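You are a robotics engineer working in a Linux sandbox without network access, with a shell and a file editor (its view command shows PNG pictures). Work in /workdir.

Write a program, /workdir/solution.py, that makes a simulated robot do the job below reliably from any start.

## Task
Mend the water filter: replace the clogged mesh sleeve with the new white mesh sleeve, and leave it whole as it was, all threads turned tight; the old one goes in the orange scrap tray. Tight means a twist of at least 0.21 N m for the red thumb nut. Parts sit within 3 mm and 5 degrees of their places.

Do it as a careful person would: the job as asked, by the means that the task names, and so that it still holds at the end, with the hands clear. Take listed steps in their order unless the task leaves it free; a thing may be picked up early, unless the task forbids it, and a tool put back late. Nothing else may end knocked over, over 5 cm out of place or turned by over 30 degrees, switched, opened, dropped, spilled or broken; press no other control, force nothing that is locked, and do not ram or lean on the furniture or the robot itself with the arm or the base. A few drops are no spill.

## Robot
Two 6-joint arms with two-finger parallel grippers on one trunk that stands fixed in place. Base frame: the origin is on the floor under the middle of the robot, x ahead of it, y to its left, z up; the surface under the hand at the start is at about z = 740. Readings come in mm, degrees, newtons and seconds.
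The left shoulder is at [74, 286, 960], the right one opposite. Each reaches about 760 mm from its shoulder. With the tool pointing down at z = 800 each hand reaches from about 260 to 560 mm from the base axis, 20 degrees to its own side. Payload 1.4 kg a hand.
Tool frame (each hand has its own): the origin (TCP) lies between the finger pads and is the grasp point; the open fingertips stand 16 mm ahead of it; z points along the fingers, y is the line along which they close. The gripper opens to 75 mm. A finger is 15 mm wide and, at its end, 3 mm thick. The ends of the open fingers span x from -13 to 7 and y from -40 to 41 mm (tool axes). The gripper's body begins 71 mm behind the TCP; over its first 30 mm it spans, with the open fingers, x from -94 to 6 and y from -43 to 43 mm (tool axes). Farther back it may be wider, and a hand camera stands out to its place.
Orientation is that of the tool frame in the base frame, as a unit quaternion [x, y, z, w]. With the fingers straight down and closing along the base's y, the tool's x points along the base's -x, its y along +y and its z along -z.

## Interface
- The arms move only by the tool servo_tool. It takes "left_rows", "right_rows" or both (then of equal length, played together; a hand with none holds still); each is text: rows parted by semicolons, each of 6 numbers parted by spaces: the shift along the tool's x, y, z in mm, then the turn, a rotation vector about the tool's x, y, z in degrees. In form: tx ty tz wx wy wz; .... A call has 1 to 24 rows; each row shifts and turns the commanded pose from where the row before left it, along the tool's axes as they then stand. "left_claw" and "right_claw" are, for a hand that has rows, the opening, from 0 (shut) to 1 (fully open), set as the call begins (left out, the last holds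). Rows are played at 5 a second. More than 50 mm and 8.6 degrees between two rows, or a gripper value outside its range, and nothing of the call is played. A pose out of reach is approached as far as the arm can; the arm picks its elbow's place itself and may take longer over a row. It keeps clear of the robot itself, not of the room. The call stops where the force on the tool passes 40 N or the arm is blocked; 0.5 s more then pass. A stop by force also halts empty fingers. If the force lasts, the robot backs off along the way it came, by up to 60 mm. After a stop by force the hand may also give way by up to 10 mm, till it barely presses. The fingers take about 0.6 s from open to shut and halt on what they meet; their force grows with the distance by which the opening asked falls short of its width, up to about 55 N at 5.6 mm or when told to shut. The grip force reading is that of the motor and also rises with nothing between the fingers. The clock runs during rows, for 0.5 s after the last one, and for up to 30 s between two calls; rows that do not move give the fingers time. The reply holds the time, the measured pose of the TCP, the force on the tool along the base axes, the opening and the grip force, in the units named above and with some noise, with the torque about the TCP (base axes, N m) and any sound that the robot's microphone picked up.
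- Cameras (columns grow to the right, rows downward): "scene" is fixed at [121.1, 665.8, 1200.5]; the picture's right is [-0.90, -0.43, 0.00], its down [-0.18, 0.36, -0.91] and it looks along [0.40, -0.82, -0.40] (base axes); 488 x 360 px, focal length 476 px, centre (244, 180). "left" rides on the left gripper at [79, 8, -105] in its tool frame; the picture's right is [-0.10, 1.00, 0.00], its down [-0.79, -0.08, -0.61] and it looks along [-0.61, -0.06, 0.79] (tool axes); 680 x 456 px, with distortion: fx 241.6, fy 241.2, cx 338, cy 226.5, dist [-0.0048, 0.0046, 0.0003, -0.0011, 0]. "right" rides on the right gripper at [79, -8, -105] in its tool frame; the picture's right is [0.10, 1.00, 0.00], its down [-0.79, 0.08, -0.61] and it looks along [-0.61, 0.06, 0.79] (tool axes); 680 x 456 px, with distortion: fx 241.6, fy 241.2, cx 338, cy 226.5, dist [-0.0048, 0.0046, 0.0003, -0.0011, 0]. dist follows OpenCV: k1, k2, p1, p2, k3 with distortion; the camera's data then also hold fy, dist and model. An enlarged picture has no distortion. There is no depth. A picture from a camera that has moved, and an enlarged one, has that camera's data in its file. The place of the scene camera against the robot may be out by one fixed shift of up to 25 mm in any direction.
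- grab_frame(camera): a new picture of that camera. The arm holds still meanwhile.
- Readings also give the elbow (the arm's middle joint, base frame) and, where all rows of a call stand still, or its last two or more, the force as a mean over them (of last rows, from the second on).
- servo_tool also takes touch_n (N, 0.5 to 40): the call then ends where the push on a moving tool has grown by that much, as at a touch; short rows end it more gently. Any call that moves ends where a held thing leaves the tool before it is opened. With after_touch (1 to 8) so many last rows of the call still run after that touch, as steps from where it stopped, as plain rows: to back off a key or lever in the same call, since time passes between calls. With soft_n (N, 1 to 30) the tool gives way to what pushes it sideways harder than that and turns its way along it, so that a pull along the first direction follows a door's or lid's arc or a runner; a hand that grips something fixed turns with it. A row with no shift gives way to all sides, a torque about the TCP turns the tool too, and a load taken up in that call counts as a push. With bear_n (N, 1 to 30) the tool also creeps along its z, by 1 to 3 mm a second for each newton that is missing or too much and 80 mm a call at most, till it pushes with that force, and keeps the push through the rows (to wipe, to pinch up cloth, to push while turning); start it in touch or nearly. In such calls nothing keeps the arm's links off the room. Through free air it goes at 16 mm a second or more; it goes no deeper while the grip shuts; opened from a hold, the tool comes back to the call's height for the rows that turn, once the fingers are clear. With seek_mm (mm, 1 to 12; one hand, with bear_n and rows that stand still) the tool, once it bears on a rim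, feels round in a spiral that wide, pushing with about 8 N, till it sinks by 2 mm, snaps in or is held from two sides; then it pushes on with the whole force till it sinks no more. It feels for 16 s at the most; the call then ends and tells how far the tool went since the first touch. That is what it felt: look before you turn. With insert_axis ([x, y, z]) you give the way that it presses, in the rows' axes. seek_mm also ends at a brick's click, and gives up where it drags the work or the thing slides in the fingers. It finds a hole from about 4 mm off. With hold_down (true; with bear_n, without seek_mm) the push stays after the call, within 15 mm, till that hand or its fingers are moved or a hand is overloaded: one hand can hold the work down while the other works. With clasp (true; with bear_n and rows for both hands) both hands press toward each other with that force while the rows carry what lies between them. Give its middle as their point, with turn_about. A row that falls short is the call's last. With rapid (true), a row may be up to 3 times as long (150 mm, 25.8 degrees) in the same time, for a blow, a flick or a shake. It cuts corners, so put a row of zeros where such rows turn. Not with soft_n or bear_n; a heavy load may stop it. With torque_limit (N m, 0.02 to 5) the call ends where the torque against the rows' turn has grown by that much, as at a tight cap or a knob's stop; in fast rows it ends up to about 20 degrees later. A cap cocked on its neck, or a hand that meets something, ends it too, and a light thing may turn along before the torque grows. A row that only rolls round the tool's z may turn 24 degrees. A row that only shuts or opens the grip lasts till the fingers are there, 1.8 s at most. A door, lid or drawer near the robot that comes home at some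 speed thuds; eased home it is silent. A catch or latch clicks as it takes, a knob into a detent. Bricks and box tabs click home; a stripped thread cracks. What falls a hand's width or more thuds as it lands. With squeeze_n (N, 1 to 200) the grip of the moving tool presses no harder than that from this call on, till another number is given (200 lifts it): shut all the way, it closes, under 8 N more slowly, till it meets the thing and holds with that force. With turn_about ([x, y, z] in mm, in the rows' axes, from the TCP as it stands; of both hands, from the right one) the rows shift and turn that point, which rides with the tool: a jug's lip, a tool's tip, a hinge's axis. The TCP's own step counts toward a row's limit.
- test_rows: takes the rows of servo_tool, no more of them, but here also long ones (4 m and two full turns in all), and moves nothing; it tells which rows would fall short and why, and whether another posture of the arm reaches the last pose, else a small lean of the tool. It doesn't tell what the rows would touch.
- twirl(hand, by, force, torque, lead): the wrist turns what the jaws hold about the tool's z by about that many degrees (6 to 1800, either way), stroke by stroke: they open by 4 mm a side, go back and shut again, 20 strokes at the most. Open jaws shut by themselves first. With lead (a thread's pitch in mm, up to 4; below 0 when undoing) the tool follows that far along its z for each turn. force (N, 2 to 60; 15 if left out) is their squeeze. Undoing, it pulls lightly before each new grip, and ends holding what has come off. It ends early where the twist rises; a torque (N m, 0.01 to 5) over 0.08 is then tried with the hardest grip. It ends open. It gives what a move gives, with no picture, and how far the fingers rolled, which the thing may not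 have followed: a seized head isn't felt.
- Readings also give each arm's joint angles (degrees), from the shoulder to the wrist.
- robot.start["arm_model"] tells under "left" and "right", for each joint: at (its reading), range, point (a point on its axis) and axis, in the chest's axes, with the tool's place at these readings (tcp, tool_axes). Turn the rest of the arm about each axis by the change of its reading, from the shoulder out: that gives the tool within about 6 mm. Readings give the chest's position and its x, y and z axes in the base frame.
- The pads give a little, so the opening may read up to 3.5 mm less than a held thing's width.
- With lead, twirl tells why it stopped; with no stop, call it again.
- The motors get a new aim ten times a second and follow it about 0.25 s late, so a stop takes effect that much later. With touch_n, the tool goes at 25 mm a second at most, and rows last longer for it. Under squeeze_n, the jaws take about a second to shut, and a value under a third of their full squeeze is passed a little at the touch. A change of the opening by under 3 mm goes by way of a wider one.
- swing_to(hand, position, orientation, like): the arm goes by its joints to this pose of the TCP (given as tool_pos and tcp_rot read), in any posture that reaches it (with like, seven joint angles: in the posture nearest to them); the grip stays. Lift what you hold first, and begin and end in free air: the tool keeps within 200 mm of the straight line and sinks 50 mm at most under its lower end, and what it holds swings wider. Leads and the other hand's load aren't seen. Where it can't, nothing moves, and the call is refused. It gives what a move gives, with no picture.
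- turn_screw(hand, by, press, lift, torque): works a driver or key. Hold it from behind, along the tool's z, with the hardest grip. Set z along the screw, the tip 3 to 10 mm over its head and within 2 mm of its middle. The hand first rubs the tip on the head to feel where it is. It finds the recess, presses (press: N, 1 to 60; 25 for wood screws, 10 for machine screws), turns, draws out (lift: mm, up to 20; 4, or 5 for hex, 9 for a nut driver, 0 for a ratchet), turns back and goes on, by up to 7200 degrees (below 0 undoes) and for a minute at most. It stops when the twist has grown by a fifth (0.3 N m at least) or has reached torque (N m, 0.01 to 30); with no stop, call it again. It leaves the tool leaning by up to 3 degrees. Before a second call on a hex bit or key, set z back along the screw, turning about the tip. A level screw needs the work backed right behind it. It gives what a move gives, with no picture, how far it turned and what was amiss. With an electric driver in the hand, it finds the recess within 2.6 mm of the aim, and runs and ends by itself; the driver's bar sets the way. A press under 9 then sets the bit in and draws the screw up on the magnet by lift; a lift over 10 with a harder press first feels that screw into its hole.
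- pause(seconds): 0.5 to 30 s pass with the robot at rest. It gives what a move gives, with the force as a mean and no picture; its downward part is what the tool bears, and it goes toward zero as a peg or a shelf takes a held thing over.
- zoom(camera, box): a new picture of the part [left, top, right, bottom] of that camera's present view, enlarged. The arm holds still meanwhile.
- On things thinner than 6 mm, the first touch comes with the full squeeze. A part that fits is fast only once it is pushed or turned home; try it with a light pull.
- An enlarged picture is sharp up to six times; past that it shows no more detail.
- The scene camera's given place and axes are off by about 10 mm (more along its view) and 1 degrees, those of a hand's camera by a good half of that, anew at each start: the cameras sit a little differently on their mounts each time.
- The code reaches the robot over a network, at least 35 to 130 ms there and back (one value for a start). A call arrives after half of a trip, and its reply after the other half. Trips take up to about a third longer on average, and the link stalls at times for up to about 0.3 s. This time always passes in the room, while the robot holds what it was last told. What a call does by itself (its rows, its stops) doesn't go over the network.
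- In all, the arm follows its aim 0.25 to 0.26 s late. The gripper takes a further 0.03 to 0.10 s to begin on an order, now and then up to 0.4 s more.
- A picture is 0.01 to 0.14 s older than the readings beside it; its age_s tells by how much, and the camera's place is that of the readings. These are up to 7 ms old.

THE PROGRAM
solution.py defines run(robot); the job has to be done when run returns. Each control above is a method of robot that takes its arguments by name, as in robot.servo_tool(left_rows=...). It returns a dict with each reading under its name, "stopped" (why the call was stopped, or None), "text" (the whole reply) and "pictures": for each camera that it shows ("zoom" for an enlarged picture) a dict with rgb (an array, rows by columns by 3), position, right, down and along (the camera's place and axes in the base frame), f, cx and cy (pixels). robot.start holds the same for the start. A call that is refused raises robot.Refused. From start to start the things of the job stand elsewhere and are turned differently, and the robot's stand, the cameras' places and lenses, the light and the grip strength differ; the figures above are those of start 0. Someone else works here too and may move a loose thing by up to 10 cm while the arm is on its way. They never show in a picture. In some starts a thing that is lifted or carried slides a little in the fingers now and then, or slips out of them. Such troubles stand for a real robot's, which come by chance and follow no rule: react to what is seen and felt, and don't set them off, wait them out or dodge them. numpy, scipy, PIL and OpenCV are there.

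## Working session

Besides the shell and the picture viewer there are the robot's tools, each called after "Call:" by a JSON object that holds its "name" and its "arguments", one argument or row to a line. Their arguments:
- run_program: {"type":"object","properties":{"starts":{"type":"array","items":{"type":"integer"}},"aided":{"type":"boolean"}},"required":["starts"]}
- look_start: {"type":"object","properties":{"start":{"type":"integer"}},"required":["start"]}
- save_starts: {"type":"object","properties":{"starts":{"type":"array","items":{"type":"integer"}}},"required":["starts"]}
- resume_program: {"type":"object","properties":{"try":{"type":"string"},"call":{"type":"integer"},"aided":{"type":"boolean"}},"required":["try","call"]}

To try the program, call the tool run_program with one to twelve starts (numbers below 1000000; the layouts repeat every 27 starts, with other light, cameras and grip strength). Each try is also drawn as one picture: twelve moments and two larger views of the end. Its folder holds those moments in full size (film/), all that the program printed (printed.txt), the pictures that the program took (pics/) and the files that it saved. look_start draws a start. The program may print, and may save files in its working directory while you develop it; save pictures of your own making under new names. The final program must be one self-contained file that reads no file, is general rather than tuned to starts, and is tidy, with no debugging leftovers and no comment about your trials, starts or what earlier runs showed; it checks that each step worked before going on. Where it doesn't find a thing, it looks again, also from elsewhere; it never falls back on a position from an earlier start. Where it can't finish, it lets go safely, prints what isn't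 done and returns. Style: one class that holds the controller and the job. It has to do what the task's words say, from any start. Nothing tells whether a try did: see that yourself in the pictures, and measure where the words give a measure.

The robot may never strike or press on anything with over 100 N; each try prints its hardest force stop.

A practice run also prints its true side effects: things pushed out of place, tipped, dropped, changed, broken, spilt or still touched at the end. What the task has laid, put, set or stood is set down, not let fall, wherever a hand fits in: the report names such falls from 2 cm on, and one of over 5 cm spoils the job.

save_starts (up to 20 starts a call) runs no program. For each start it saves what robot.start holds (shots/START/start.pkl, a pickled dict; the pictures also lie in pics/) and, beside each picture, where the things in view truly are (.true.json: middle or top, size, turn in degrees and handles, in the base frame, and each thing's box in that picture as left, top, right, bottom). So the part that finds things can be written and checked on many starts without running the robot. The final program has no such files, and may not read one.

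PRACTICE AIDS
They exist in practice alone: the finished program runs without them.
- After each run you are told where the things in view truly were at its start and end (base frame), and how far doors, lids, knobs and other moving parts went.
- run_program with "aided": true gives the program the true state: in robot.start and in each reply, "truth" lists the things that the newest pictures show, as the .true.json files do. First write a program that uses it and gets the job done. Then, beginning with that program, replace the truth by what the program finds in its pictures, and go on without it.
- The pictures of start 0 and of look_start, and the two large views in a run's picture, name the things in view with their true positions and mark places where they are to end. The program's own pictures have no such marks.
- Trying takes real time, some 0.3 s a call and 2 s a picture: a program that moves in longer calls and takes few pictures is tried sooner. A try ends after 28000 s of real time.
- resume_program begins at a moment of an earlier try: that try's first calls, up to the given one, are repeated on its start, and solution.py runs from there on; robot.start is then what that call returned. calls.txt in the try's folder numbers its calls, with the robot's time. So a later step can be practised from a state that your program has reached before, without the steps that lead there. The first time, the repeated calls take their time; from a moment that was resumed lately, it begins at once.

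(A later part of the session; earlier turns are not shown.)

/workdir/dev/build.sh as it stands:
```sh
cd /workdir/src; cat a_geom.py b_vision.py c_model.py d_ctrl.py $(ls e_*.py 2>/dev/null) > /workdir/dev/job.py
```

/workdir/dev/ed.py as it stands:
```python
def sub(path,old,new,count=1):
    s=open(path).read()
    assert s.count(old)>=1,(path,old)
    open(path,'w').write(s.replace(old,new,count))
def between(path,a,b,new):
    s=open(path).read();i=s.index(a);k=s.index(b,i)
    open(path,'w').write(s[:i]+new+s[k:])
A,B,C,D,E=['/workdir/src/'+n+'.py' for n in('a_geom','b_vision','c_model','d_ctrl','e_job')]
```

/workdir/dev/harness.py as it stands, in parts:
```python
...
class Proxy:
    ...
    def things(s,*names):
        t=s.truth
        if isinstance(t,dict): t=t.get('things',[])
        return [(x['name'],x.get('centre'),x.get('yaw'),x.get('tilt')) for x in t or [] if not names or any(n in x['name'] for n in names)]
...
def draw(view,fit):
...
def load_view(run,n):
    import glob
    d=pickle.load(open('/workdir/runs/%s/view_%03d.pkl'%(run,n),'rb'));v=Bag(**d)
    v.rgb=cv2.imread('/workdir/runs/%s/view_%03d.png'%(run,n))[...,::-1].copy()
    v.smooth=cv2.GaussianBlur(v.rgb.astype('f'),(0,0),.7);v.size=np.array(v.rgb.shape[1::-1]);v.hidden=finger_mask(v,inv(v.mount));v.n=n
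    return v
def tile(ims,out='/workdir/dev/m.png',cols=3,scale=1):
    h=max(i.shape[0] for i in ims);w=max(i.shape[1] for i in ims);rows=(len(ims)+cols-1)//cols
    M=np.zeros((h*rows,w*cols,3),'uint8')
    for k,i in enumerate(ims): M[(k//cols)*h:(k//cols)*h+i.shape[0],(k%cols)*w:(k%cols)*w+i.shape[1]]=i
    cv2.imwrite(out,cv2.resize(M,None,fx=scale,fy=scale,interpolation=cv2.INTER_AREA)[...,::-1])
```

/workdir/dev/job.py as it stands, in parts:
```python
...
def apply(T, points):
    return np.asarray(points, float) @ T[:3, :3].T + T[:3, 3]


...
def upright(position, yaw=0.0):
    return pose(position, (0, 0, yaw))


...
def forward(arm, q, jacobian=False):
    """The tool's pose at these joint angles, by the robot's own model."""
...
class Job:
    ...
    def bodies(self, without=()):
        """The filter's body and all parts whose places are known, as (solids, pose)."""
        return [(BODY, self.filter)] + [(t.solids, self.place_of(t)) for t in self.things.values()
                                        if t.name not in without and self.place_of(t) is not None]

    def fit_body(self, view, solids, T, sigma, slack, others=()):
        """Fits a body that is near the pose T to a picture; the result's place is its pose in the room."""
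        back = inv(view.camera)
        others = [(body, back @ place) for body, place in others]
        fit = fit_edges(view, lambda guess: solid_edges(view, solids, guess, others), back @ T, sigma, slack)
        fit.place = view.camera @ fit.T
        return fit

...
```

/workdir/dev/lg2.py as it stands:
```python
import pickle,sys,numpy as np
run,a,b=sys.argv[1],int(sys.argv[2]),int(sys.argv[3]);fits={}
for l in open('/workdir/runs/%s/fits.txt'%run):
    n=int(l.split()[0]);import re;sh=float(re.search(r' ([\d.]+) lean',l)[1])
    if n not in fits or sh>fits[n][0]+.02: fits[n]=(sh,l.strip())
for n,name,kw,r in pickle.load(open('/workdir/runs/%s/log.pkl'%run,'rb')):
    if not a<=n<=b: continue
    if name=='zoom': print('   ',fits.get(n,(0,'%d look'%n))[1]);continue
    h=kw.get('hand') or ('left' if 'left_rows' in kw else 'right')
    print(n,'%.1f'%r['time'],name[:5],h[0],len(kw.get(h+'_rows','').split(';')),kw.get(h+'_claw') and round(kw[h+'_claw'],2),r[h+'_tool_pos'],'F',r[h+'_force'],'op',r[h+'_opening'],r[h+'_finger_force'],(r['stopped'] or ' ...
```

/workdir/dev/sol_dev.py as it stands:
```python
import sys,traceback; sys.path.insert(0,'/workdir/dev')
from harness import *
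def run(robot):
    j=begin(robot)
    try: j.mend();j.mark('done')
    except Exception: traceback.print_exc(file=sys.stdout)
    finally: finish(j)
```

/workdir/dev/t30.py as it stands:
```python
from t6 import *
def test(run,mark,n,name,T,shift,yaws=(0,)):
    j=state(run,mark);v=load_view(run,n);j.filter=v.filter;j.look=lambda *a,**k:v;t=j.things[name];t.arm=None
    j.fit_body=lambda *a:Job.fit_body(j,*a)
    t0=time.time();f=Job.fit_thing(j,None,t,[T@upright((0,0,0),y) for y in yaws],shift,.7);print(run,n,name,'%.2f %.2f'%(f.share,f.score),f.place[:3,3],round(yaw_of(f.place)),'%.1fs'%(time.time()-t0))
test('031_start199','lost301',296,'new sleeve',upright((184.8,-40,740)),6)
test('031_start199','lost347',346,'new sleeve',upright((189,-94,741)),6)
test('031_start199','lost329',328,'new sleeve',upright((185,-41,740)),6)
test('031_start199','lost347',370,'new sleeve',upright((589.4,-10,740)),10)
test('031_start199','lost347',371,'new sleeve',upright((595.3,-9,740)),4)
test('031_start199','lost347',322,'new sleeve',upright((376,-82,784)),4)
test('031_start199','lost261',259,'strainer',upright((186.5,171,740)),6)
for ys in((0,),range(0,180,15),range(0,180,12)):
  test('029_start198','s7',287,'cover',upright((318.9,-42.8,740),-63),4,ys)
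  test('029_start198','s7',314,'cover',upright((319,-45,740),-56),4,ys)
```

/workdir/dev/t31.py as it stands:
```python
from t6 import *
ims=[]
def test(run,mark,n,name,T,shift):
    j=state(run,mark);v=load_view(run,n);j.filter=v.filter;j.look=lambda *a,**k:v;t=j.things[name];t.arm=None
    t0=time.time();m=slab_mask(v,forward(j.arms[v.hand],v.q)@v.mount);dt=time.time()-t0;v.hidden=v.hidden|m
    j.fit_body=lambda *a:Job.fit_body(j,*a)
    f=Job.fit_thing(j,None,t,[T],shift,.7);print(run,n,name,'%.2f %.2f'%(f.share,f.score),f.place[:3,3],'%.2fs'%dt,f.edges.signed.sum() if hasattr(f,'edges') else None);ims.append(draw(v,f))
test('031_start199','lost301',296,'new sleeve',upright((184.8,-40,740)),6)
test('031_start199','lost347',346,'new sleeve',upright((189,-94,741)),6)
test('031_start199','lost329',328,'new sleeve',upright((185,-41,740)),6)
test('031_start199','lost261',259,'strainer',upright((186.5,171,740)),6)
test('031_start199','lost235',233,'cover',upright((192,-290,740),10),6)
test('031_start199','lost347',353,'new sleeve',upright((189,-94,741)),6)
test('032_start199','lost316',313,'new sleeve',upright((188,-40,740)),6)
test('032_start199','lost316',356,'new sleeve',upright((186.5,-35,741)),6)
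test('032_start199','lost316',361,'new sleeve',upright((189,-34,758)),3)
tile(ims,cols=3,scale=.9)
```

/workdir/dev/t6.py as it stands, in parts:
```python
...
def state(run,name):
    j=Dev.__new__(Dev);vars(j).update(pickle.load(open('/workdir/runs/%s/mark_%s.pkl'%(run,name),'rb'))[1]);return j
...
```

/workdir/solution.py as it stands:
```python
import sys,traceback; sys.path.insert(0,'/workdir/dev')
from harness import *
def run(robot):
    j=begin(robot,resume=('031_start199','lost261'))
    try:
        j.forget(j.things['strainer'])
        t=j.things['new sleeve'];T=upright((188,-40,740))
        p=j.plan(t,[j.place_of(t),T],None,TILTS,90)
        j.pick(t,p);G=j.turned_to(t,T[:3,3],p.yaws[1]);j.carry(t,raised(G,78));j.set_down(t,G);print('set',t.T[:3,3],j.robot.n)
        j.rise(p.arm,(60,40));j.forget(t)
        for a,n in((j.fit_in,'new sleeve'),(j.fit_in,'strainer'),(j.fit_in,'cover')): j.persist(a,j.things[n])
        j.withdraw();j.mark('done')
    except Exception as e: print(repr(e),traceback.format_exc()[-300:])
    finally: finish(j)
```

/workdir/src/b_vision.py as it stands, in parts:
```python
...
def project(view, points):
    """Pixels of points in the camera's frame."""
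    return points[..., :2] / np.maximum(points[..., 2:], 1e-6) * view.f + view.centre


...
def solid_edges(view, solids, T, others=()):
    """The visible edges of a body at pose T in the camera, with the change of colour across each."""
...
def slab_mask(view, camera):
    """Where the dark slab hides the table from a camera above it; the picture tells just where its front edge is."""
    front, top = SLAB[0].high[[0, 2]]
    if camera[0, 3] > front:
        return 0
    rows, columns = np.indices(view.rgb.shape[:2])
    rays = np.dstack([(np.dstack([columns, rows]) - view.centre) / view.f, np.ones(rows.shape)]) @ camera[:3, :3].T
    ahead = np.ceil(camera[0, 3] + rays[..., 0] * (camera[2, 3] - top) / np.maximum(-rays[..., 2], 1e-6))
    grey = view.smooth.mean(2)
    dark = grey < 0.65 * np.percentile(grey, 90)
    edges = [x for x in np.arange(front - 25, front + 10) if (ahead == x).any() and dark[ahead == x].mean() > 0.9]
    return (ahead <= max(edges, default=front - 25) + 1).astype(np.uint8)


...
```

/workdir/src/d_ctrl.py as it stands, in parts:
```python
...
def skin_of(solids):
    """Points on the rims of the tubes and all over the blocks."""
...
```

```bash
cd /workdir/dev; export OMP_NUM_THREADS=1; cat t6.py; python3 t31.py; python3 t30.py
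```

```text
from harness import *
import glob
def state(run,name):
    j=Dev.__new__(Dev);vars(j).update(pickle.load(open('/workdir/runs/%s/mark_%s.pkl'%(run,name),'rb'))[1]);return j
if __name__=='__main__':
  for s in(0,2,12,20,3,10,7,26):
    j=state('017_start%d'%s,'cal');print(s,j.filter[:3,3],j.things['new sleeve'].T[:3,3],j.things['tray'].T[:3,3])
    for n in('right nut','left nut'):
        t=j.things[n];(low,high),a=j.nut_plan(t);print('  ',n,a.hand,round(low),round(high),[round(j.room(a,j.solve(a,raised(j.grasp_pose(t,j.place_of(t),low,15),z)))) for z in(0,25,55,70,90)],[round(j.room(a,j.solve(a,raised(j.grasp_pose(t,j.place_of(t),(low+high)/2,15),z)))) for z in(0,25,55,70,90,130)])
  print(a.limits)
031_start199 296 new sleeve 1.00 1.95 [184.3  -40.1  740.15] 0.10s 16
031_start199 346 new sleeve 0.88 1.84 [189.15 -93.67 740.78] 0.05s 16
031_start199 328 new sleeve 0.07 0.21 [181.66 -40.76 747.58] 0.04s 14
031_start199 259 strainer 0.55 1.23 [186.56 171.06 740.08] 0.00s 168
031_start199 233 cover 0.70 1.43 [ 191.73 -289.73  741.2 ] 0.00s 265
031_start199 353 new sleeve 1.00 1.88 [189.63 -95.64 742.4 ] 0.00s 38
032_start199 313 new sleeve 0.81 1.68 [186.88 -36.01 741.38] 0.04s 16
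032_start199 356 new sleeve 0.00 0.00 [186.5 -35.  741. ] 0.04s None
032_start199 361 new sleeve 1.00 1.99 [188.99 -35.02 758.83] 0.06s 16
031_start199 296 new sleeve 0.30 0.86 [184.3  -40.09 740.13] 0 0.3s
031_start199 346 new sleeve 0.29 1.03 [189.29 -93.75 740.73] 0 0.3s
031_start199 328 new sleeve 0.06 0.15 [187.13 -43.72 740.42] 0 0.3s
031_start199 370 new sleeve 0.48 0.73 [585.79 -10.58 737.8 ] 0 0.3s
031_start199 371 new sleeve 0.50 0.79 [595.11  -8.88 730.4 ] 0 0.2s
031_start199 322 new sleeve 0.50 0.72 [375.55 -81.85 783.85] 0 0.2s
031_start199 259 strainer 0.55 1.23 [186.56 171.06 740.08] 0 0.3s
029_start198 287 cover 0.31 0.65 [318.51 -42.75 740.15] -65 0.3s
029_start198 314 cover 0.37 0.72 [319.16 -45.4  740.65] -56 0.3s
029_start198 287 cover 0.99 1.85 [318.64 -42.82 739.31] 29 3.6s
029_start198 314 cover 0.44 0.92 [319.07 -45.16 741.2 ] 33 3.3s
029_start198 287 cover 0.99 1.86 [318.64 -42.82 739.31] 29 4.5s
029_start198 314 cover 1.00 1.87 [319.15 -45.35 740.65] 29 4.1s
```

```bash
cd /workdir/dev; export OMP_NUM_THREADS=1; cat > t32.py <<'EOF'
from t6 import *
run,mark,n,name,T='032_start199','lost316',356,'new sleeve',upright((186.5,-35,741))
j=state(run,mark);v=load_view(run,n);j.filter=v.filter;j.look=lambda *a,**k:v;t=j.things[name];t.arm=None
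m=slab_mask(v,forward(j.arms[v.hand],v.q)@v.mount);v.hidden=v.hidden|m
back=inv(v.camera)
e=solid_edges(v,t.solids,back@T,[(b,back@p) for b,p in j.bodies([name])]);print(len(e.points),e.signed.sum())
f=Job.fit_body(j,v,t.solids,T,[6,6,6,.7,.7,.01],10,j.bodies([name]));print(f.share,f.score)
px=project(v,apply(f.T,skin_of(t.solids)));print(((px>0)&(px<v.size)).all(1).mean())
f.edges=e;f.good=np.ones(len(e.points),bool)
tile([draw(v,f)],cols=1)
EOF
python3 t32.py
```

```text
0 0
0.0 0.0
1.0
```

View /workdir/dev/m.png

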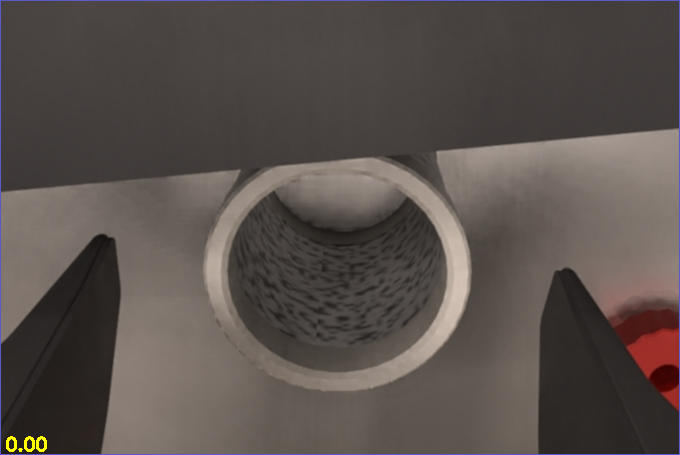

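```bash
cd /workdir; export OMP_NUM_THREADS=1; PYTHONPATH=dev python3 - <<'EOF'
from ed import *
sub(B,'''    edges = [x for x in np.arange(front - 25, front + 10) if (ahead == x).any() and dark[ahead == x].mean() > 0.9]
    return (ahead <= max(edges, default=front - 25) + 1).astype(np.uint8)
''','''    beyond = [x for x in np.arange(front - 25, front + 10) if (ahead == x).any() and dark[ahead == x].mean() < 0.9]
    return (ahead <= min(beyond, default=front)).astype(np.uint8)
''')
EOF
bash dev/build.sh; awk 'length>120' src/*.py; cd dev; python3 t31.py
```

```text
031_start199 296 new sleeve 1.00 1.95 [184.3  -40.1  740.15] 0.10s 16
031_start199 346 new sleeve 0.88 1.84 [189.15 -93.67 740.78] 0.04s 16
031_start199 328 new sleeve 0.07 0.21 [181.66 -40.76 747.58] 0.06s 14
031_start199 259 strainer 0.55 1.23 [186.56 171.06 740.08] 0.00s 168
031_start199 233 cover 0.70 1.43 [ 191.73 -289.73  741.2 ] 0.00s 265
031_start199 353 new sleeve 1.00 1.88 [189.63 -95.64 742.4 ] 0.00s 38
032_start199 313 new sleeve 0.81 1.68 [186.88 -36.01 741.38] 0.04s 16
032_start199 356 new sleeve 1.00 1.89 [186.83 -35.45 741.43] 0.06s 14
032_start199 361 new sleeve 1.00 1.99 [188.99 -35.02 758.83] 0.06s 16
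```

View /workdir/dev/m.png

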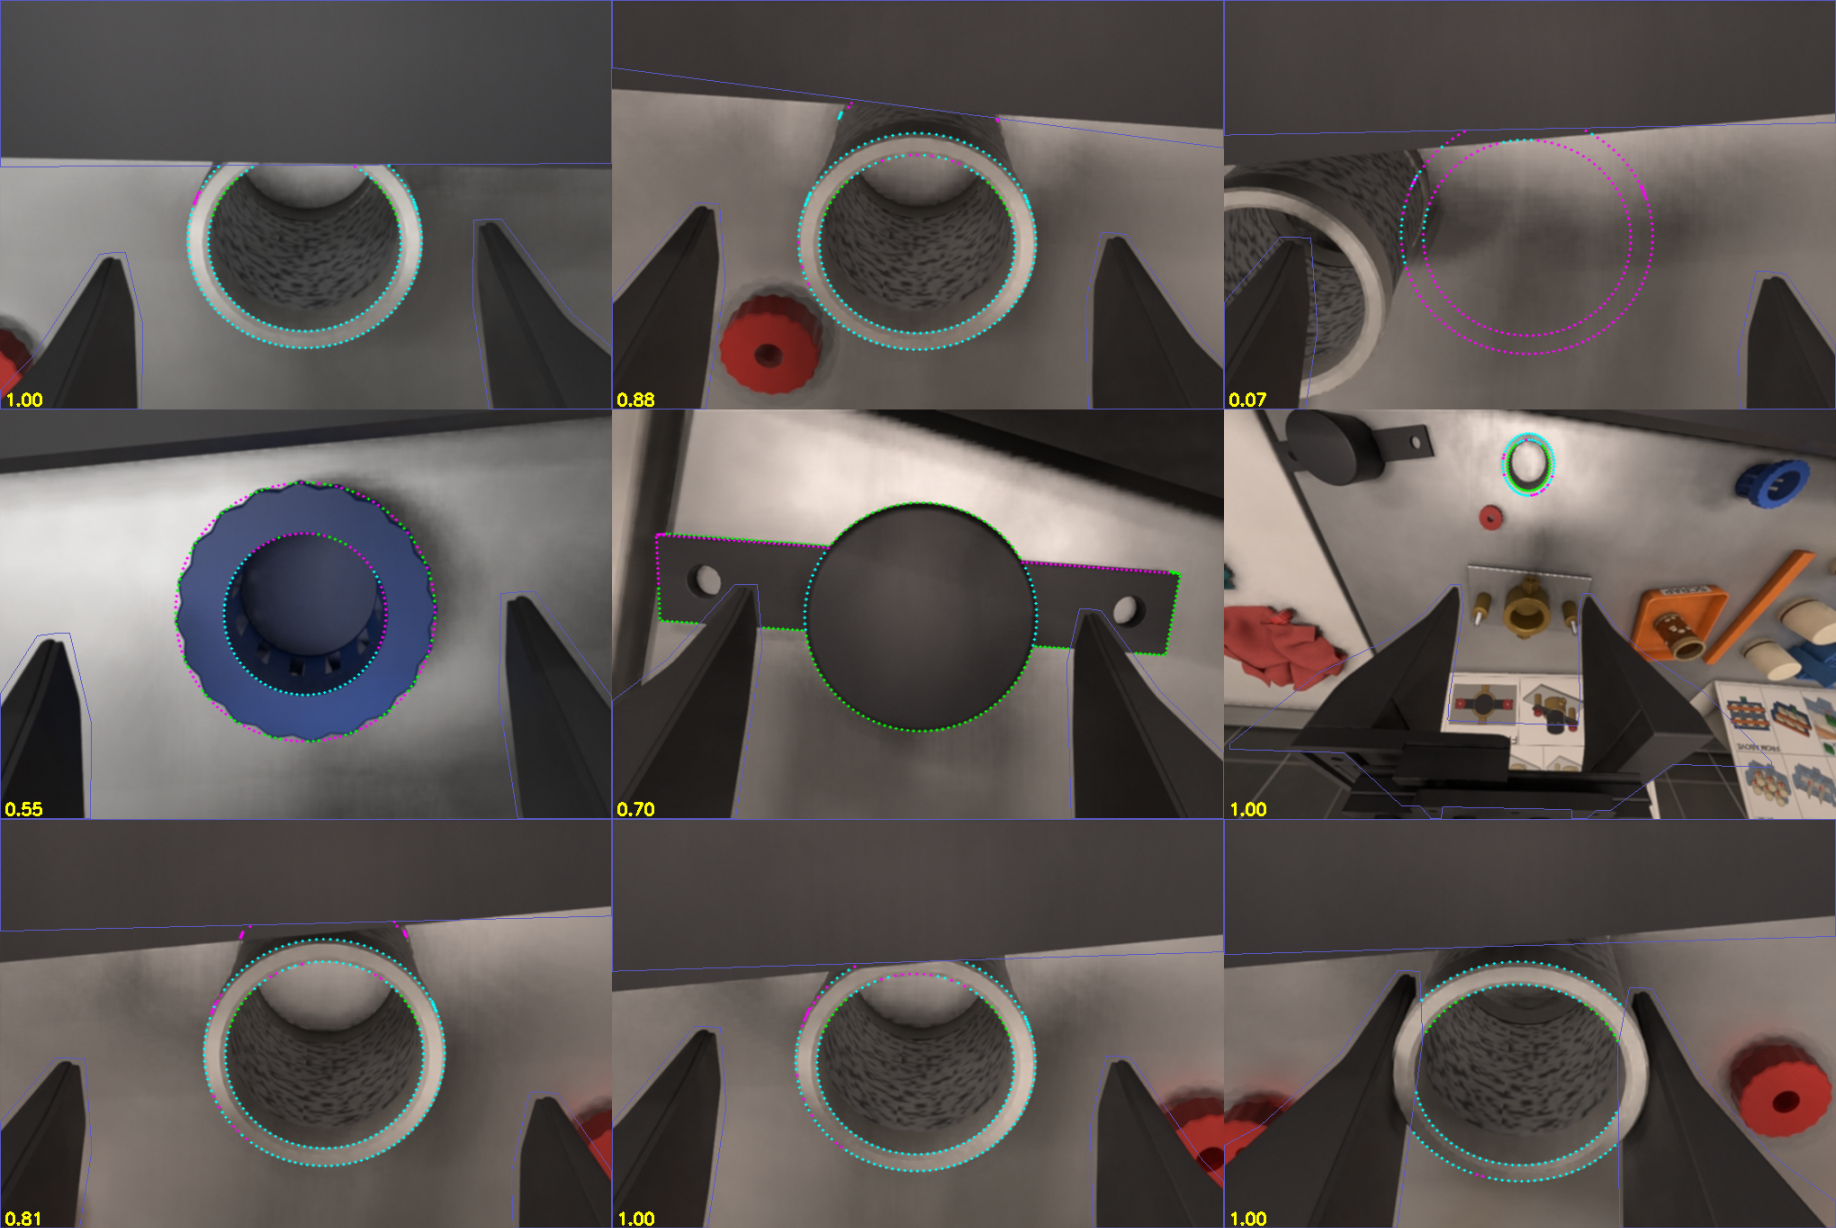

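```bash
cd /workdir; grep -E '^(25[0-9]|26[0-9]) ' runs/031_start199/fits.txt | head -40; cat runs/031_start199/printed.txt | head -40; echo; cat runs/028_*/fits.txt runs/029_*/fits.txt | awk '$2=="strainer"{k=FILENAME $1; if($1!=p){ if(p!="")print m; m=0; p=$1} if($3>m)m=$3}' | sort -n | awk '{a[NR]=$1} END{for(i=1;i<=25;i++)printf "%s ",a[i]; print "n",NR, "median",a[int(NR/2)]}'
```

```text
253 strainer* 0.60 lean 0.9 d [-1.  -0.2  1.6] at [193.9 167.  914.6] yaw 14.5
253 strainer* 0.67 lean 1.1 d [-0.8  0.2  4.7] at [194.8 167.2 913.3] yaw 14.5
253 strainer* 0.57 lean 0.8 d [-0.5 -0.3 -2.6] at [193.8 167.2 914.8] yaw 14.5
259 strainer 0.55 lean 0.0 d [-0.3  0.3  0.2] at [186.5 171.3 740.7] yaw 14.1
259 strainer 0.56 lean 0.0 d [-1.   0.6  7.9] at [186.6 171.4 739.4] yaw 14.1
259 strainer 0.56 lean 0.0 d [ 0.6  0.1 -8.7] at [186.5 171.3 740.7] yaw 14.1
260 strainer 0.54 lean 0.0 d [-0.   0.1  0.6] at [186.5 171.3 740.6] yaw 14.1
260 strainer 0.60 lean 0.0 d [-0.7  0.1  5.8] at [186.4 171.2 739.9] yaw 14.1
260 strainer 0.50 lean 0.1 d [ 0.4 -0.1 -4.7] at [186.3 171.3 741.3] yaw 14.1
266 right nut 0.85 lean 0.0 d [-1.4 -6.  -3.5] at [251.9  39.4 739.6] yaw -57.3
266 right nut 0.82 lean 0.1 d [-1.4 -5.5  4.9] at [252.   39.4 739. ] yaw -57.3
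266 right nut 0.85 lean 0.1 d [ -1.5  -6.4 -12. ] at [251.9  39.4 740. ] yaw -57.3
cover ('right', -25, (np.float64(58.608734831534264), np.float64(10.0)), np.float64(0.3115245740565634))
set [ 192.19 -289.77  741.17] 234
strainer ('left', -25, (np.float64(46.98344948457405), np.float64(-0.44414443311192997)), np.float64(0.5214558930685386))
set [186.5  171.3  740.65] 260
left nut ('left', -37, (np.float64(37.21035938735783), np.float64(14.852076269182675)), np.float64(0.3547452615723876))
Traceback (most recent call last):
  File "solution.py", line 12, in run
    j.pick(t,p);G=j.turned_to(t,T[:3,3],p.yaws[1]);j.carry(t,raised(G,78));j.set_down(t,G);print('set',t.T[:3,3],j.robot.n)
    ~~~~~~^^^^^
  File "/workdir/dev/harness.py", line 55, in pick
    print('#%d pick'%s.robot.n,t.name,plan.arm.hand,'%.2f'%plan.merit,plan.tilt,np.round(plan.yaws),s.place_of(t)[:3,3].round(),file=open('marks.txt','a'));Job.pick(s,t,plan)
                                                                                                                                                            ~~~~~~~~^^^^^^^^^^
  File "/workdir/dev/job.py", line 1175, in pick
    raise InterruptedError(thing.name)
InterruptedError: left nut
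  #273 STOPPED stopped in row 9 (left hand): the held thing left the tool
  #273 heard: thud
new sleeve ('left', -10, (np.float64(23.83055069280853), np.float64(5.334113032500525)), np.float64(1.2456090731706209))
Traceback (most recent call last):
  File "solution.py", line 12, in run
    j.pick(t,p);G=j.turned_to(t,T[:3,3],p.yaws[1]);j.carry(t,raised(G,78));j.set_down(t,G);print('set',t.T[:3,3],j.robot.n)
                                                                           ~~~~~~~~~~^^^^^
  File "/workdir/dev/job.py", line 1237, in set_down
    self.sight(arm, thing)
    ~~~~~~~~~~^^^^^^^^^^^^
  File "/workdir/dev/job.py", line 903, in sight
    raise InterruptedError(thing.name)
InterruptedError: new sleeve
The new sleeve is not where it should be; looking for it.
The new sleeve is not where it should be; looking for it.
#371 ERROR the new sleeve is out of the hands' reach
#371 ERROR the new sleeve is out of the hands' reach
#371 ERROR the new sleeve is out of the hands' reach
#371 ERROR the new sleeve is out of the hands' reach
#371 ERROR the new sleeve is out of the hands' reach
Traceback (most recent call last):
  File "solution.py", line 18, in run
    for a,n in((j.fit_in,'new sleeve'),(j.fit_in,'strainer'),(j.fit_in,'cover'),(j.screw_on,'left nut')): j.persist(a,j.things[n])
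                                                                                                          ~~~~~~~~~^^^^^^^^^^^^^^^
  File "/workdir/dev/harness.py", line 88, in persist

0 0.05 0.06 0.63 0.63 0.64 0.64 0.64 0.64 0.65 0.65 0.65 0.65 0.65 0.65 0.65 0.65 0.66 0.66 0.66 0.66 0.66 0.66 0.66 0.67 n 172 median 0.71
```

```bash
cd /workdir/dev; export OMP_NUM_THREADS=1; python3 lg2.py 031_start199 261 280 | cut -c1-230; cat ../runs/031_start199/marks.txt; cat ../runs/031_start199/aims.txt; grep -E '^(26[0-9]|27[0-9]) ' ../runs/031_start199/fits.txt | cut -c1-120
```

```text
261 577.0 servo l 6 None [197.6, 158.8, 896.9] F [-0.2, -0.1, -1.0] op 60.7 0.0 
262 587.6 servo l 3 None [197.1, 159.6, 933.6] F [-0.4, 0.0, -1.2] op 60.7 0.1 
263 590.2 servo l 10 0.71 [268.8, 40.3, 931.3] F [-1.1, -0.2, 0.4] op 53.6 0.1 
264 591.0 swing l 1 None [269.1, 39.9, 931.1] F [-1.0, 0.3, 0.6] op 53.6 0.0 
265 593.5 servo l 9 None [265.5, 38.9, 810.1] F [0.5, 0.6, 2.0] op 53.6 0.1 
    266 right nut 0.85 lean 0.0 d [-1.4 -6.  -3.5] at [251.9  39.4 739.6] yaw -57.3
267 596.4 servo l 7 None [262.0, 32.7, 782.1] F [-0.4, 0.2, 0.8] op 53.6 0.0 
268 598.4 servo l 7 None [264.9, 30.7, 784.3] F [-0.9, 0.6, 1.0] op 53.6 0.1 
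269 600.3 servo l 6 None [264.5, 31.5, 783.2] F [-1.5, 1.3, 0.5] op 53.6 0.1 
    270 right nut 0.89 lean 0.0 d [-0.3 -0.2 -0.6] at [251.7  39.2 738.9] yaw -57.3
271 602.5 servo l 5 None [265.6, 30.2, 779.8] F [-2.9, 2.4, 12.3] op 53.5 0.0 
272 603.9 servo l 4 0.0 [268.8, 27.8, 781.0] F [1.1, 0.7, 7.6] op 8.6 55.0 
273 610.0 servo l 12 None [264.8, 33.3, 926.4] F [0.2, 0.4, 0.5] op 0.0 42.8 stopped in row 9 (left hand): the held thing left the tool; the comman
274 611.5 servo l 4 None [264.0, 33.8, 915.4] F [-0.1, 0.0, 0.6] op 0.0 42.2 
275 612.3 swing l 1 None [264.0, 33.9, 915.6] F [0.7, 0.3, -0.9] op 0.0 42.4 
276 613.9 servo l 4 None [264.6, 35.2, 947.1] F [-1.7, 0.1, -1.5] op 0.0 42.7 
277 617.8 servo l 16 None [266.7, 386.5, 988.9] F [2.1, 0.5, 1.1] op 0.0 42.6 
278 628.5 servo l 20 0.93 [228.9, -59.0, 862.6] F [-1.4, 2.0, -0.1] op 69.7 0.1 
279 629.3 swing l 1 None [229.0, -58.9, 862.7] F [-1.7, 1.7, -0.2] op 69.7 0.1 
    280 new sleeve 1.00 lean 0.6 d [-1.2 -0.6  0.4] at [214.4 -52.8 740.2] yaw -0.0
#209 pick cover right 0.31 -25 [59. 10.] [ 283. -256.  740.]
MARK lost235 235 t 522.6
#235 pick strainer left 0.52 -25 [47. -0.] [238. 134. 745.]
MARK lost261 261 t 577.0
#261 pick left nut left 0.35 -37 [37. 15.] [253.  45. 743.]
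MARK lost274 274 t 611.5
MARK lost277 277 t 617.8
#277 pick new sleeve left 1.25 -10 [24.  5.] [216. -52. 740.]
MARK lost301 301 t 672.1
MARK placed 301 t 672.1
MARK s6 301 t 672.1
#323 pick new sleeve right 0.91 -10 [-11. -41.] [185. -41. 740.]
MARK lost329 329 t 720.5
#339 pick new sleeve right 1.16 -10 [ -2. -41.] [190. -95. 742.]
MARK lost347 347 t 749.4
215 2 1.5 0.28 0.71
242 1 1.5 1.25 1.22
266 3 1.5 0.85 0.27
280 1 1.5 0.26 1.03
344 1 1.5 1.47 0.33
260 strainer 0.54 lean 0.0 d [-0.   0.1  0.6] at [186.5 171.3 740.6] yaw 14.1
260 strainer 0.60 lean 0.0 d [-0.7  0.1  5.8] at [186.4 171.2 739.9] yaw 14.1
260 strainer 0.50 lean 0.1 d [ 0.4 -0.1 -4.7] at [186.3 171.3 741.3] yaw 14.1
266 right nut 0.85 lean 0.0 d [-1.4 -6.  -3.5] at [251.9  39.4 739.6] yaw -57.3
266 right nut 0.82 lean 0.1 d [-1.4 -5.5  4.9] at [252.   39.4 739. ] yaw -57.3
266 right nut 0.85 lean 0.1 d [ -1.5  -6.4 -12. ] at [251.9  39.4 740. ] yaw -57.3
270 right nut 0.89 lean 0.0 d [-0.3 -0.2 -0.6] at [251.7  39.2 738.9] yaw -57.3
270 right nut 0.86 lean 0.0 d [-0.3  0.2  7.6] at [251.7  39.1 738.2] yaw -57.3
270 right nut 0.83 lean 0.0 d [-0.3 -0.6 -8.9] at [251.6  39.2 739.6] yaw -57.3
```

```bash
cd /workdir/dev; export OMP_NUM_THREADS=1; timeout 550 python3 dry.py 0 4 2>&1 | tail -20; cp sol_dev.py ../solution.py; cp -r ../src ../src_v9
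```

```text
0 020_start19 F[385.  15.] yaw 0 S[ 272. -123.] ok rt 1.6 room -0.3 calls 212 new s:r-10 Nl15:220 Nr15:225
1 020_start1 F[446.  44.] yaw -2 S[ 431. -123.] ok rt 1.2 room 2.8 calls 214 new s:l25 new s:r25 Nl15:220 Nr15:225
2 020_start5 F[ 437. -106.] yaw -0 S[577. -68.] ok rt 1.2 room 3.6 calls 208 old s:l25 new s:r35 new s:l25 Nr15:225 Nr15:225
3 020_start14 F[385.   8.] yaw -2 S[ 290. -226.] ok rt 1.7 room -2.5 calls 217 Nl15:220 Nr15:220
```

Call:
{"name": "run_program", "arguments": {
  "starts": [207,208,209,210,211,212,213,214,215,216,217,218]
}}

```text
start 207: the program ran to its end; ended at 988 s after 487 calls; force stops 0; side effects: none; picture: runs/033_start207/film.png
truly, at the start (base frame, mm): 
truly, at the end (base frame, mm): 
#366 wiggle left nut 13.6 7.5
#444 wiggle right nut 15.7 8.3
The filter is mended.

start 208: the program ran to its end; ended at 885 s after 437 calls; force stops 0; side effects: none; picture: runs/033_start208/film.png
truly, at the start (base frame, mm): 
truly, at the end (base frame, mm): 
The filter is mended.

start 209: the program ran to its end; ended at 990 s after 526 calls; force stops 0; side effects: none; picture: runs/033_start209/film.png
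truly, at the start (base frame, mm): 
truly, at the end (base frame, mm): 
The filter is mended.

start 210: the program ran to its end; ended at 947 s after 454 calls; force stops 0; side effects: none; picture: runs/033_start210/film.png
truly, at the start (base frame, mm): 
truly, at the end (base frame, mm): 
The filter is mended.

start 211: the program ran to its end; ended at 937 s after 497 calls; force stops 0; side effects: none; picture: runs/033_start211/film.png
truly, at the start (base frame, mm): white mesh sleeve middle [398.0, -128.0, 776.0], turned -171.0 degrees; filter cover middle [490.0, 60.0, 822.0], turned -90.0 degrees; red thumb nut middle [490.0, 130.0, 813.0], turned -90.0 degrees; red thumb nut middle [490.0, -10.0, 813.0], turned -90.0 degrees; scrap tray top [415.0, 241.0, 744.0], turned -96.0 degrees; orange scrap tray middle [415.0, 241.0, 755.0], turned -96.0 degrees; filter body middle [490.0, 60.0, 781.0], turned -90.0 degrees; hold-down bar middle [480.0, 445.0, 748.0], turned 2.0 degrees
truly, at the end (base frame, mm): 
The filter is mended.

start 212: the program ran to its end; ended at 913 s after 446 calls; force stops 0; side effects: none; picture: runs/033_start212/film.png
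truly, at the start (base frame, mm): 
truly, at the end (base frame, mm): 
The filter is mended.

start 213: the program ran to its end; ended at 994 s after 501 calls; force stops 0; side effects: none; picture: runs/033_start213/film.png
truly, at the start (base frame, mm): 
truly, at the end (base frame, mm): 
The strainer is not where it should be; looking for it.
#290 strainer sits False [ 2.04 -2.37 -0.25] lean 1.0 yaw 53.3
The filter is mended.

start 214: the program ran to its end; ended at 976 s after 510 calls; force stops 0; side effects: none; picture: runs/033_start214/film.png
truly, at the start (base frame, mm): 
truly, at the end (base frame, mm): 
#277 strainer sits False [-2.35  0.34 -0.06] lean 0.9 yaw 15.2
The filter is mended.

start 215: the program ran to its end; ended at 937 s after 456 calls; force stops 0; side effects: none; picture: runs/033_start215/film.png
truly, at the start (base frame, mm): 
truly, at the end (base frame, mm): 
#342 wiggle left nut 16.9 7.6
The filter is mended.

start 216: the program ran to its end; ended at 1101 s after 585 calls; force stops 0; side effects: none; picture: runs/033_start216/film.png
truly, at the start (base frame, mm): 
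truly, at the end (base frame, mm): 
The strainer is not where it should be; looking for it.
#371 SLID left nut [0.42 0.06 3.61] 0.7
#378 wiggle left nut 14.7 10.0
The filter is mended.

start 217: the program ran to its end; ended at 892 s after 443 calls; force stops 0; side effects: none; picture: runs/033_start217/film.png
truly, at the start (base frame, mm): 
truly, at the end (base frame, mm): 
#341 wiggle left nut 14.1 7.5
The filter is mended.

start 218: the program ran to its end; ended at 999 s after 549 calls; force stops 0; side effects: none; picture: runs/033_start218/film.png
truly, at the start (base frame, mm): 
truly, at the end (base frame, mm): 
The new sleeve is not where it should be; looking for it.
#360 SLID left nut [ 1.25 -0.05  3.35] 1.1
The filter is mended.
```

```bash
cd /workdir; export OMP_NUM_THREADS=1; cat dev/endm.py; python3 dev/endm.py 033; grep -h -E 'sits|twists' runs/033_*/marks.txt | cut -c1-110 | awk '{$1="";print}' | sort | head -90; cat runs/033_*/aims.txt | awk '{n[$2]++; if($4>$3)bad++} END{for(k in n)print k,n[k]; print "bad",bad,NR}'
```

```text
import sys,glob,cv2,numpy as np
run=sys.argv[1];fs=sorted(glob.glob('/workdir/runs/%s_*/film.png'%run))
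for part in range(0,len(fs),6):
    ims=[]
    for f in fs[part:part+6]:
        im=cv2.imread(f)[600:].copy();cv2.putText(im,f.split('/')[-2],(5,25),0,.8,(0,255,255),2);ims.append(im)
    while len(ims)%2: ims.append(np.zeros_like(ims[0]))
    M=np.vstack([np.hstack(ims[i:i+2]) for i in range(0,len(ims),2)])
    s=min(1,2000/M.shape[1]);cv2.imwrite('/workdir/dev/end%d.png'%(part//6),cv2.resize(M,None,fx=s,fy=s,interpolation=cv2.INTER_AREA));print(M.shape)
(1200, 2560, 3)
(1200, 2560, 3)
 cover sits True [ 0.17 -1.11 0.18] lean 0.3 yaw -0.2
 cover sits True [ 0.18 -1.18 0.26] lean 0.3 yaw -0.4
 cover sits True [ 0.34 -0.89 0.14] lean 0.3 yaw 0.0
 cover sits True [ 0.52 -0.84 0.06] lean 0.2 yaw -0.1
 cover sits True [ 0.61 -0.93 0.01] lean 0.3 yaw 0.1
 cover sits True [ 0.88 0. -0.05] lean 0.8 yaw 0.0
 cover sits True [ 1.04 -1.17 -0.1 ] lean 0.4 yaw 0.2
 cover sits True [0.34 0.34 0.11] lean 0.2 yaw 0.1
 cover sits True [0.64 0.86 0.11] lean 0.2 yaw -0.3
 cover sits True [0.86 0.51 0.2 ] lean 0.3 yaw 0.2
 cover sits True [1.16 0.04 0.05] lean 0.3 yaw -0.3
 cover sits True [1.53 0.92 0.15] lean 0.4 yaw -0.1
 left nut sits True [ 0.13 -0.01 0.15] lean 1.2 yaw 0.0
 left nut sits True [ 0.15 -0.02 -0.08] lean 0.6 yaw 0.0
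 left nut sits True [ 0.21 -0.32 -0.11] lean 0.6 yaw 0.0
 left nut sits True [ 0.37 -0.06 -0.11] lean 0.8 yaw 0.0
 left nut sits True [ 0.37 0.22 -0.44] lean 0.6 yaw 0.0
 left nut sits True [ 0.43 -0.24 -0.25] lean 1.1 yaw -0.0
 left nut sits True [ 0.77 -0.31 -0.78] lean 0.3 yaw -0.0
 left nut sits True [-0.07 0.03 0.22] lean 0.6 yaw -0.0
 left nut sits True [0.03 0.06 0.13] lean 0.5 yaw 0.0
 left nut sits True [0.13 0.23 0.02] lean 0.7 yaw -0.0
 left nut sits True [0.17 0.19 0. ] lean 0.8 yaw -0.0
 left nut sits True [0.19 0.06 0.08] lean 1.1 yaw 0.0
 new sleeve sits True [ 0.11 0.87 -0.24] lean 0.2 yaw 16.7
 new sleeve sits True [ 0.12 0.23 -0.37] lean 0.6 yaw -15.0
 new sleeve sits True [ 0.2 -1.61 -0.59] lean 0.2 yaw 21.2
 new sleeve sits True [ 0.34 0.2 -0.41] lean 0.3 yaw 19.4
 new sleeve sits True [ 0.48 -0.31 -0.45] lean 0.1 yaw 16.1
 new sleeve sits True [ 0.65 0.62 -0.38] lean 0.2 yaw 19.6
 new sleeve sits True [ 0.87 0.37 -0.7 ] lean 0.2 yaw 27.4
 new sleeve sits True [ 0.88 -0.86 -0.61] lean 0.3 yaw 28.8
 new sleeve sits True [-0.44 1.46 -0.35] lean 0.2 yaw 22.6
 new sleeve sits True [-0.58 0.33 -0.48] lean 0.3 yaw 4.3
 new sleeve sits True [-0.94 0.57 -0.32] lean 0.1 yaw 22.3
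 new sleeve sits True [-1.11 -0.41 -0.3 ] lean 0.2 yaw 21.6
 right nut sits True [ 0.05 -0.13 -0.11] lean 0.7 yaw 0.0
 right nut sits True [ 0.15 -0.03 -0.14] lean 0.9 yaw -0.0
 right nut sits True [ 0.15 0.35 -0.42] lean 1.4 yaw -0.0
 right nut sits True [ 0.2 0.45 -0.11] lean 1.0 yaw 0.0
 right nut sits True [ 0.27 -0.15 -0.29] lean 0.8 yaw 0.0
 right nut sits True [ 0.37 -0.13 -0.45] lean 0.7 yaw 0.0
 right nut sits True [ 0.51 0.02 -0.48] lean 0.8 yaw -0.0
 right nut sits True [ 0.52 0.61 -0.76] lean 1.4 yaw 0.0
 right nut sits True [ 0.55 0.03 -0.88] lean 0.6 yaw -0.0
 right nut sits True [-0.13 -0.22 -0.44] lean 1.6 yaw -0.0
 right nut sits True [-0.19 0.35 0.13] lean 0.9 yaw -0.0
 right nut sits True [-0.25 -0.12 0.3 ] lean 1.0 yaw 0.0
 strainer sits True [ 0.03 1.14 -0.79] lean 0.8 yaw -0.1
 strainer sits True [ 0.04 0.75 -0.12] lean 1.2 yaw 0.7
 strainer sits True [ 0.24 -0.51 0.63] lean 1.5 yaw -88.9
 strainer sits True [ 0.46 0.89 -0.4 ] lean 1.1 yaw -54.8
 strainer sits True [ 0.63 1.32 -0.12] lean 1.1 yaw 15.1
 strainer sits True [-0.01 -1.08 -0.58] lean 0.8 yaw -0.2
 strainer sits True [-0.09 0.1 -0.27] lean 0.9 yaw -0.4
 strainer sits True [-0.3 -0.13 0.5 ] lean 1.3 yaw 15.2
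 strainer sits True [-0.49 -0.62 -0.44] lean 1.0 yaw -0.0
 strainer sits True [-0.71 -1.04 -0.79] lean 0.7 yaw 54.2
 strainer sits True [-1.06 0.44 -0.52] lean 1.0 yaw -38.1
 strainer sits True [-1.59 -1.15 0.07] lean 1.1 yaw -0.3
 twists at 0.00 [0.32 0.47 0.45] True
 twists at 0.00 [0.41 0.62 0.74] True
 twists at 0.01 [0.42 0.54 0.56] True
 twists at 0.02 [0.3 0.51 0.55] True
 twists at 0.02 [0.42 0.56 0.51] True
 twists at 0.03 [0.4 0.46 0.55] True
 twists at 0.04 [0.27 0.63 0.66] True
 twists at 0.04 [0.37 0.48 0.56] True
 twists at 0.04 [0.38 0.48 0.54] True
 twists at 0.05 [0.34 0.45 0.48] True
 twists at 0.05 [0.35 0.45 0.49] True
 twists at 0.05 [0.4 0.44 0.51] True
 twists at 0.05 [0.4 0.48 0.6 ] True
 twists at 0.06 [0.27 0.45 0.46] True
 twists at 0.06 [0.28 0.46 0.57] True
 twists at 0.06 [0.32 0.44 0.49] True
 twists at 0.06 [0.35 0.45 0.51] True
 twists at 0.06 [0.38 0.5 0.53] True
 twists at 0.06 [0.41 0.51 0.59] True
 twists at 0.07 [0.32 0.48 0.47] True
 twists at 0.07 [0.4 0.45 0.51] True
 twists at 0.07 [0.4 0.53 0.5 ] True
 twists at 0.08 [0.09 0.16 0.15] False
 twists at 0.10 [0.38 0.44 0.49] True
 twists at 0.11 [0.34 0.48 0.5 ] True
 twists at 0.16 [0.04 0.13 0.16] False
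 twists at 0.20 [0.07 0.06 0.04] False
 twists at 0.22 [0.06 0.04 0.05] False
 twists at 0.23 [0.07 0.03 0.05] False
 twists at 0.26 [0.02 0.07 0.04] False
1 96
2 71
3 38
4 30
bad 14 235
```

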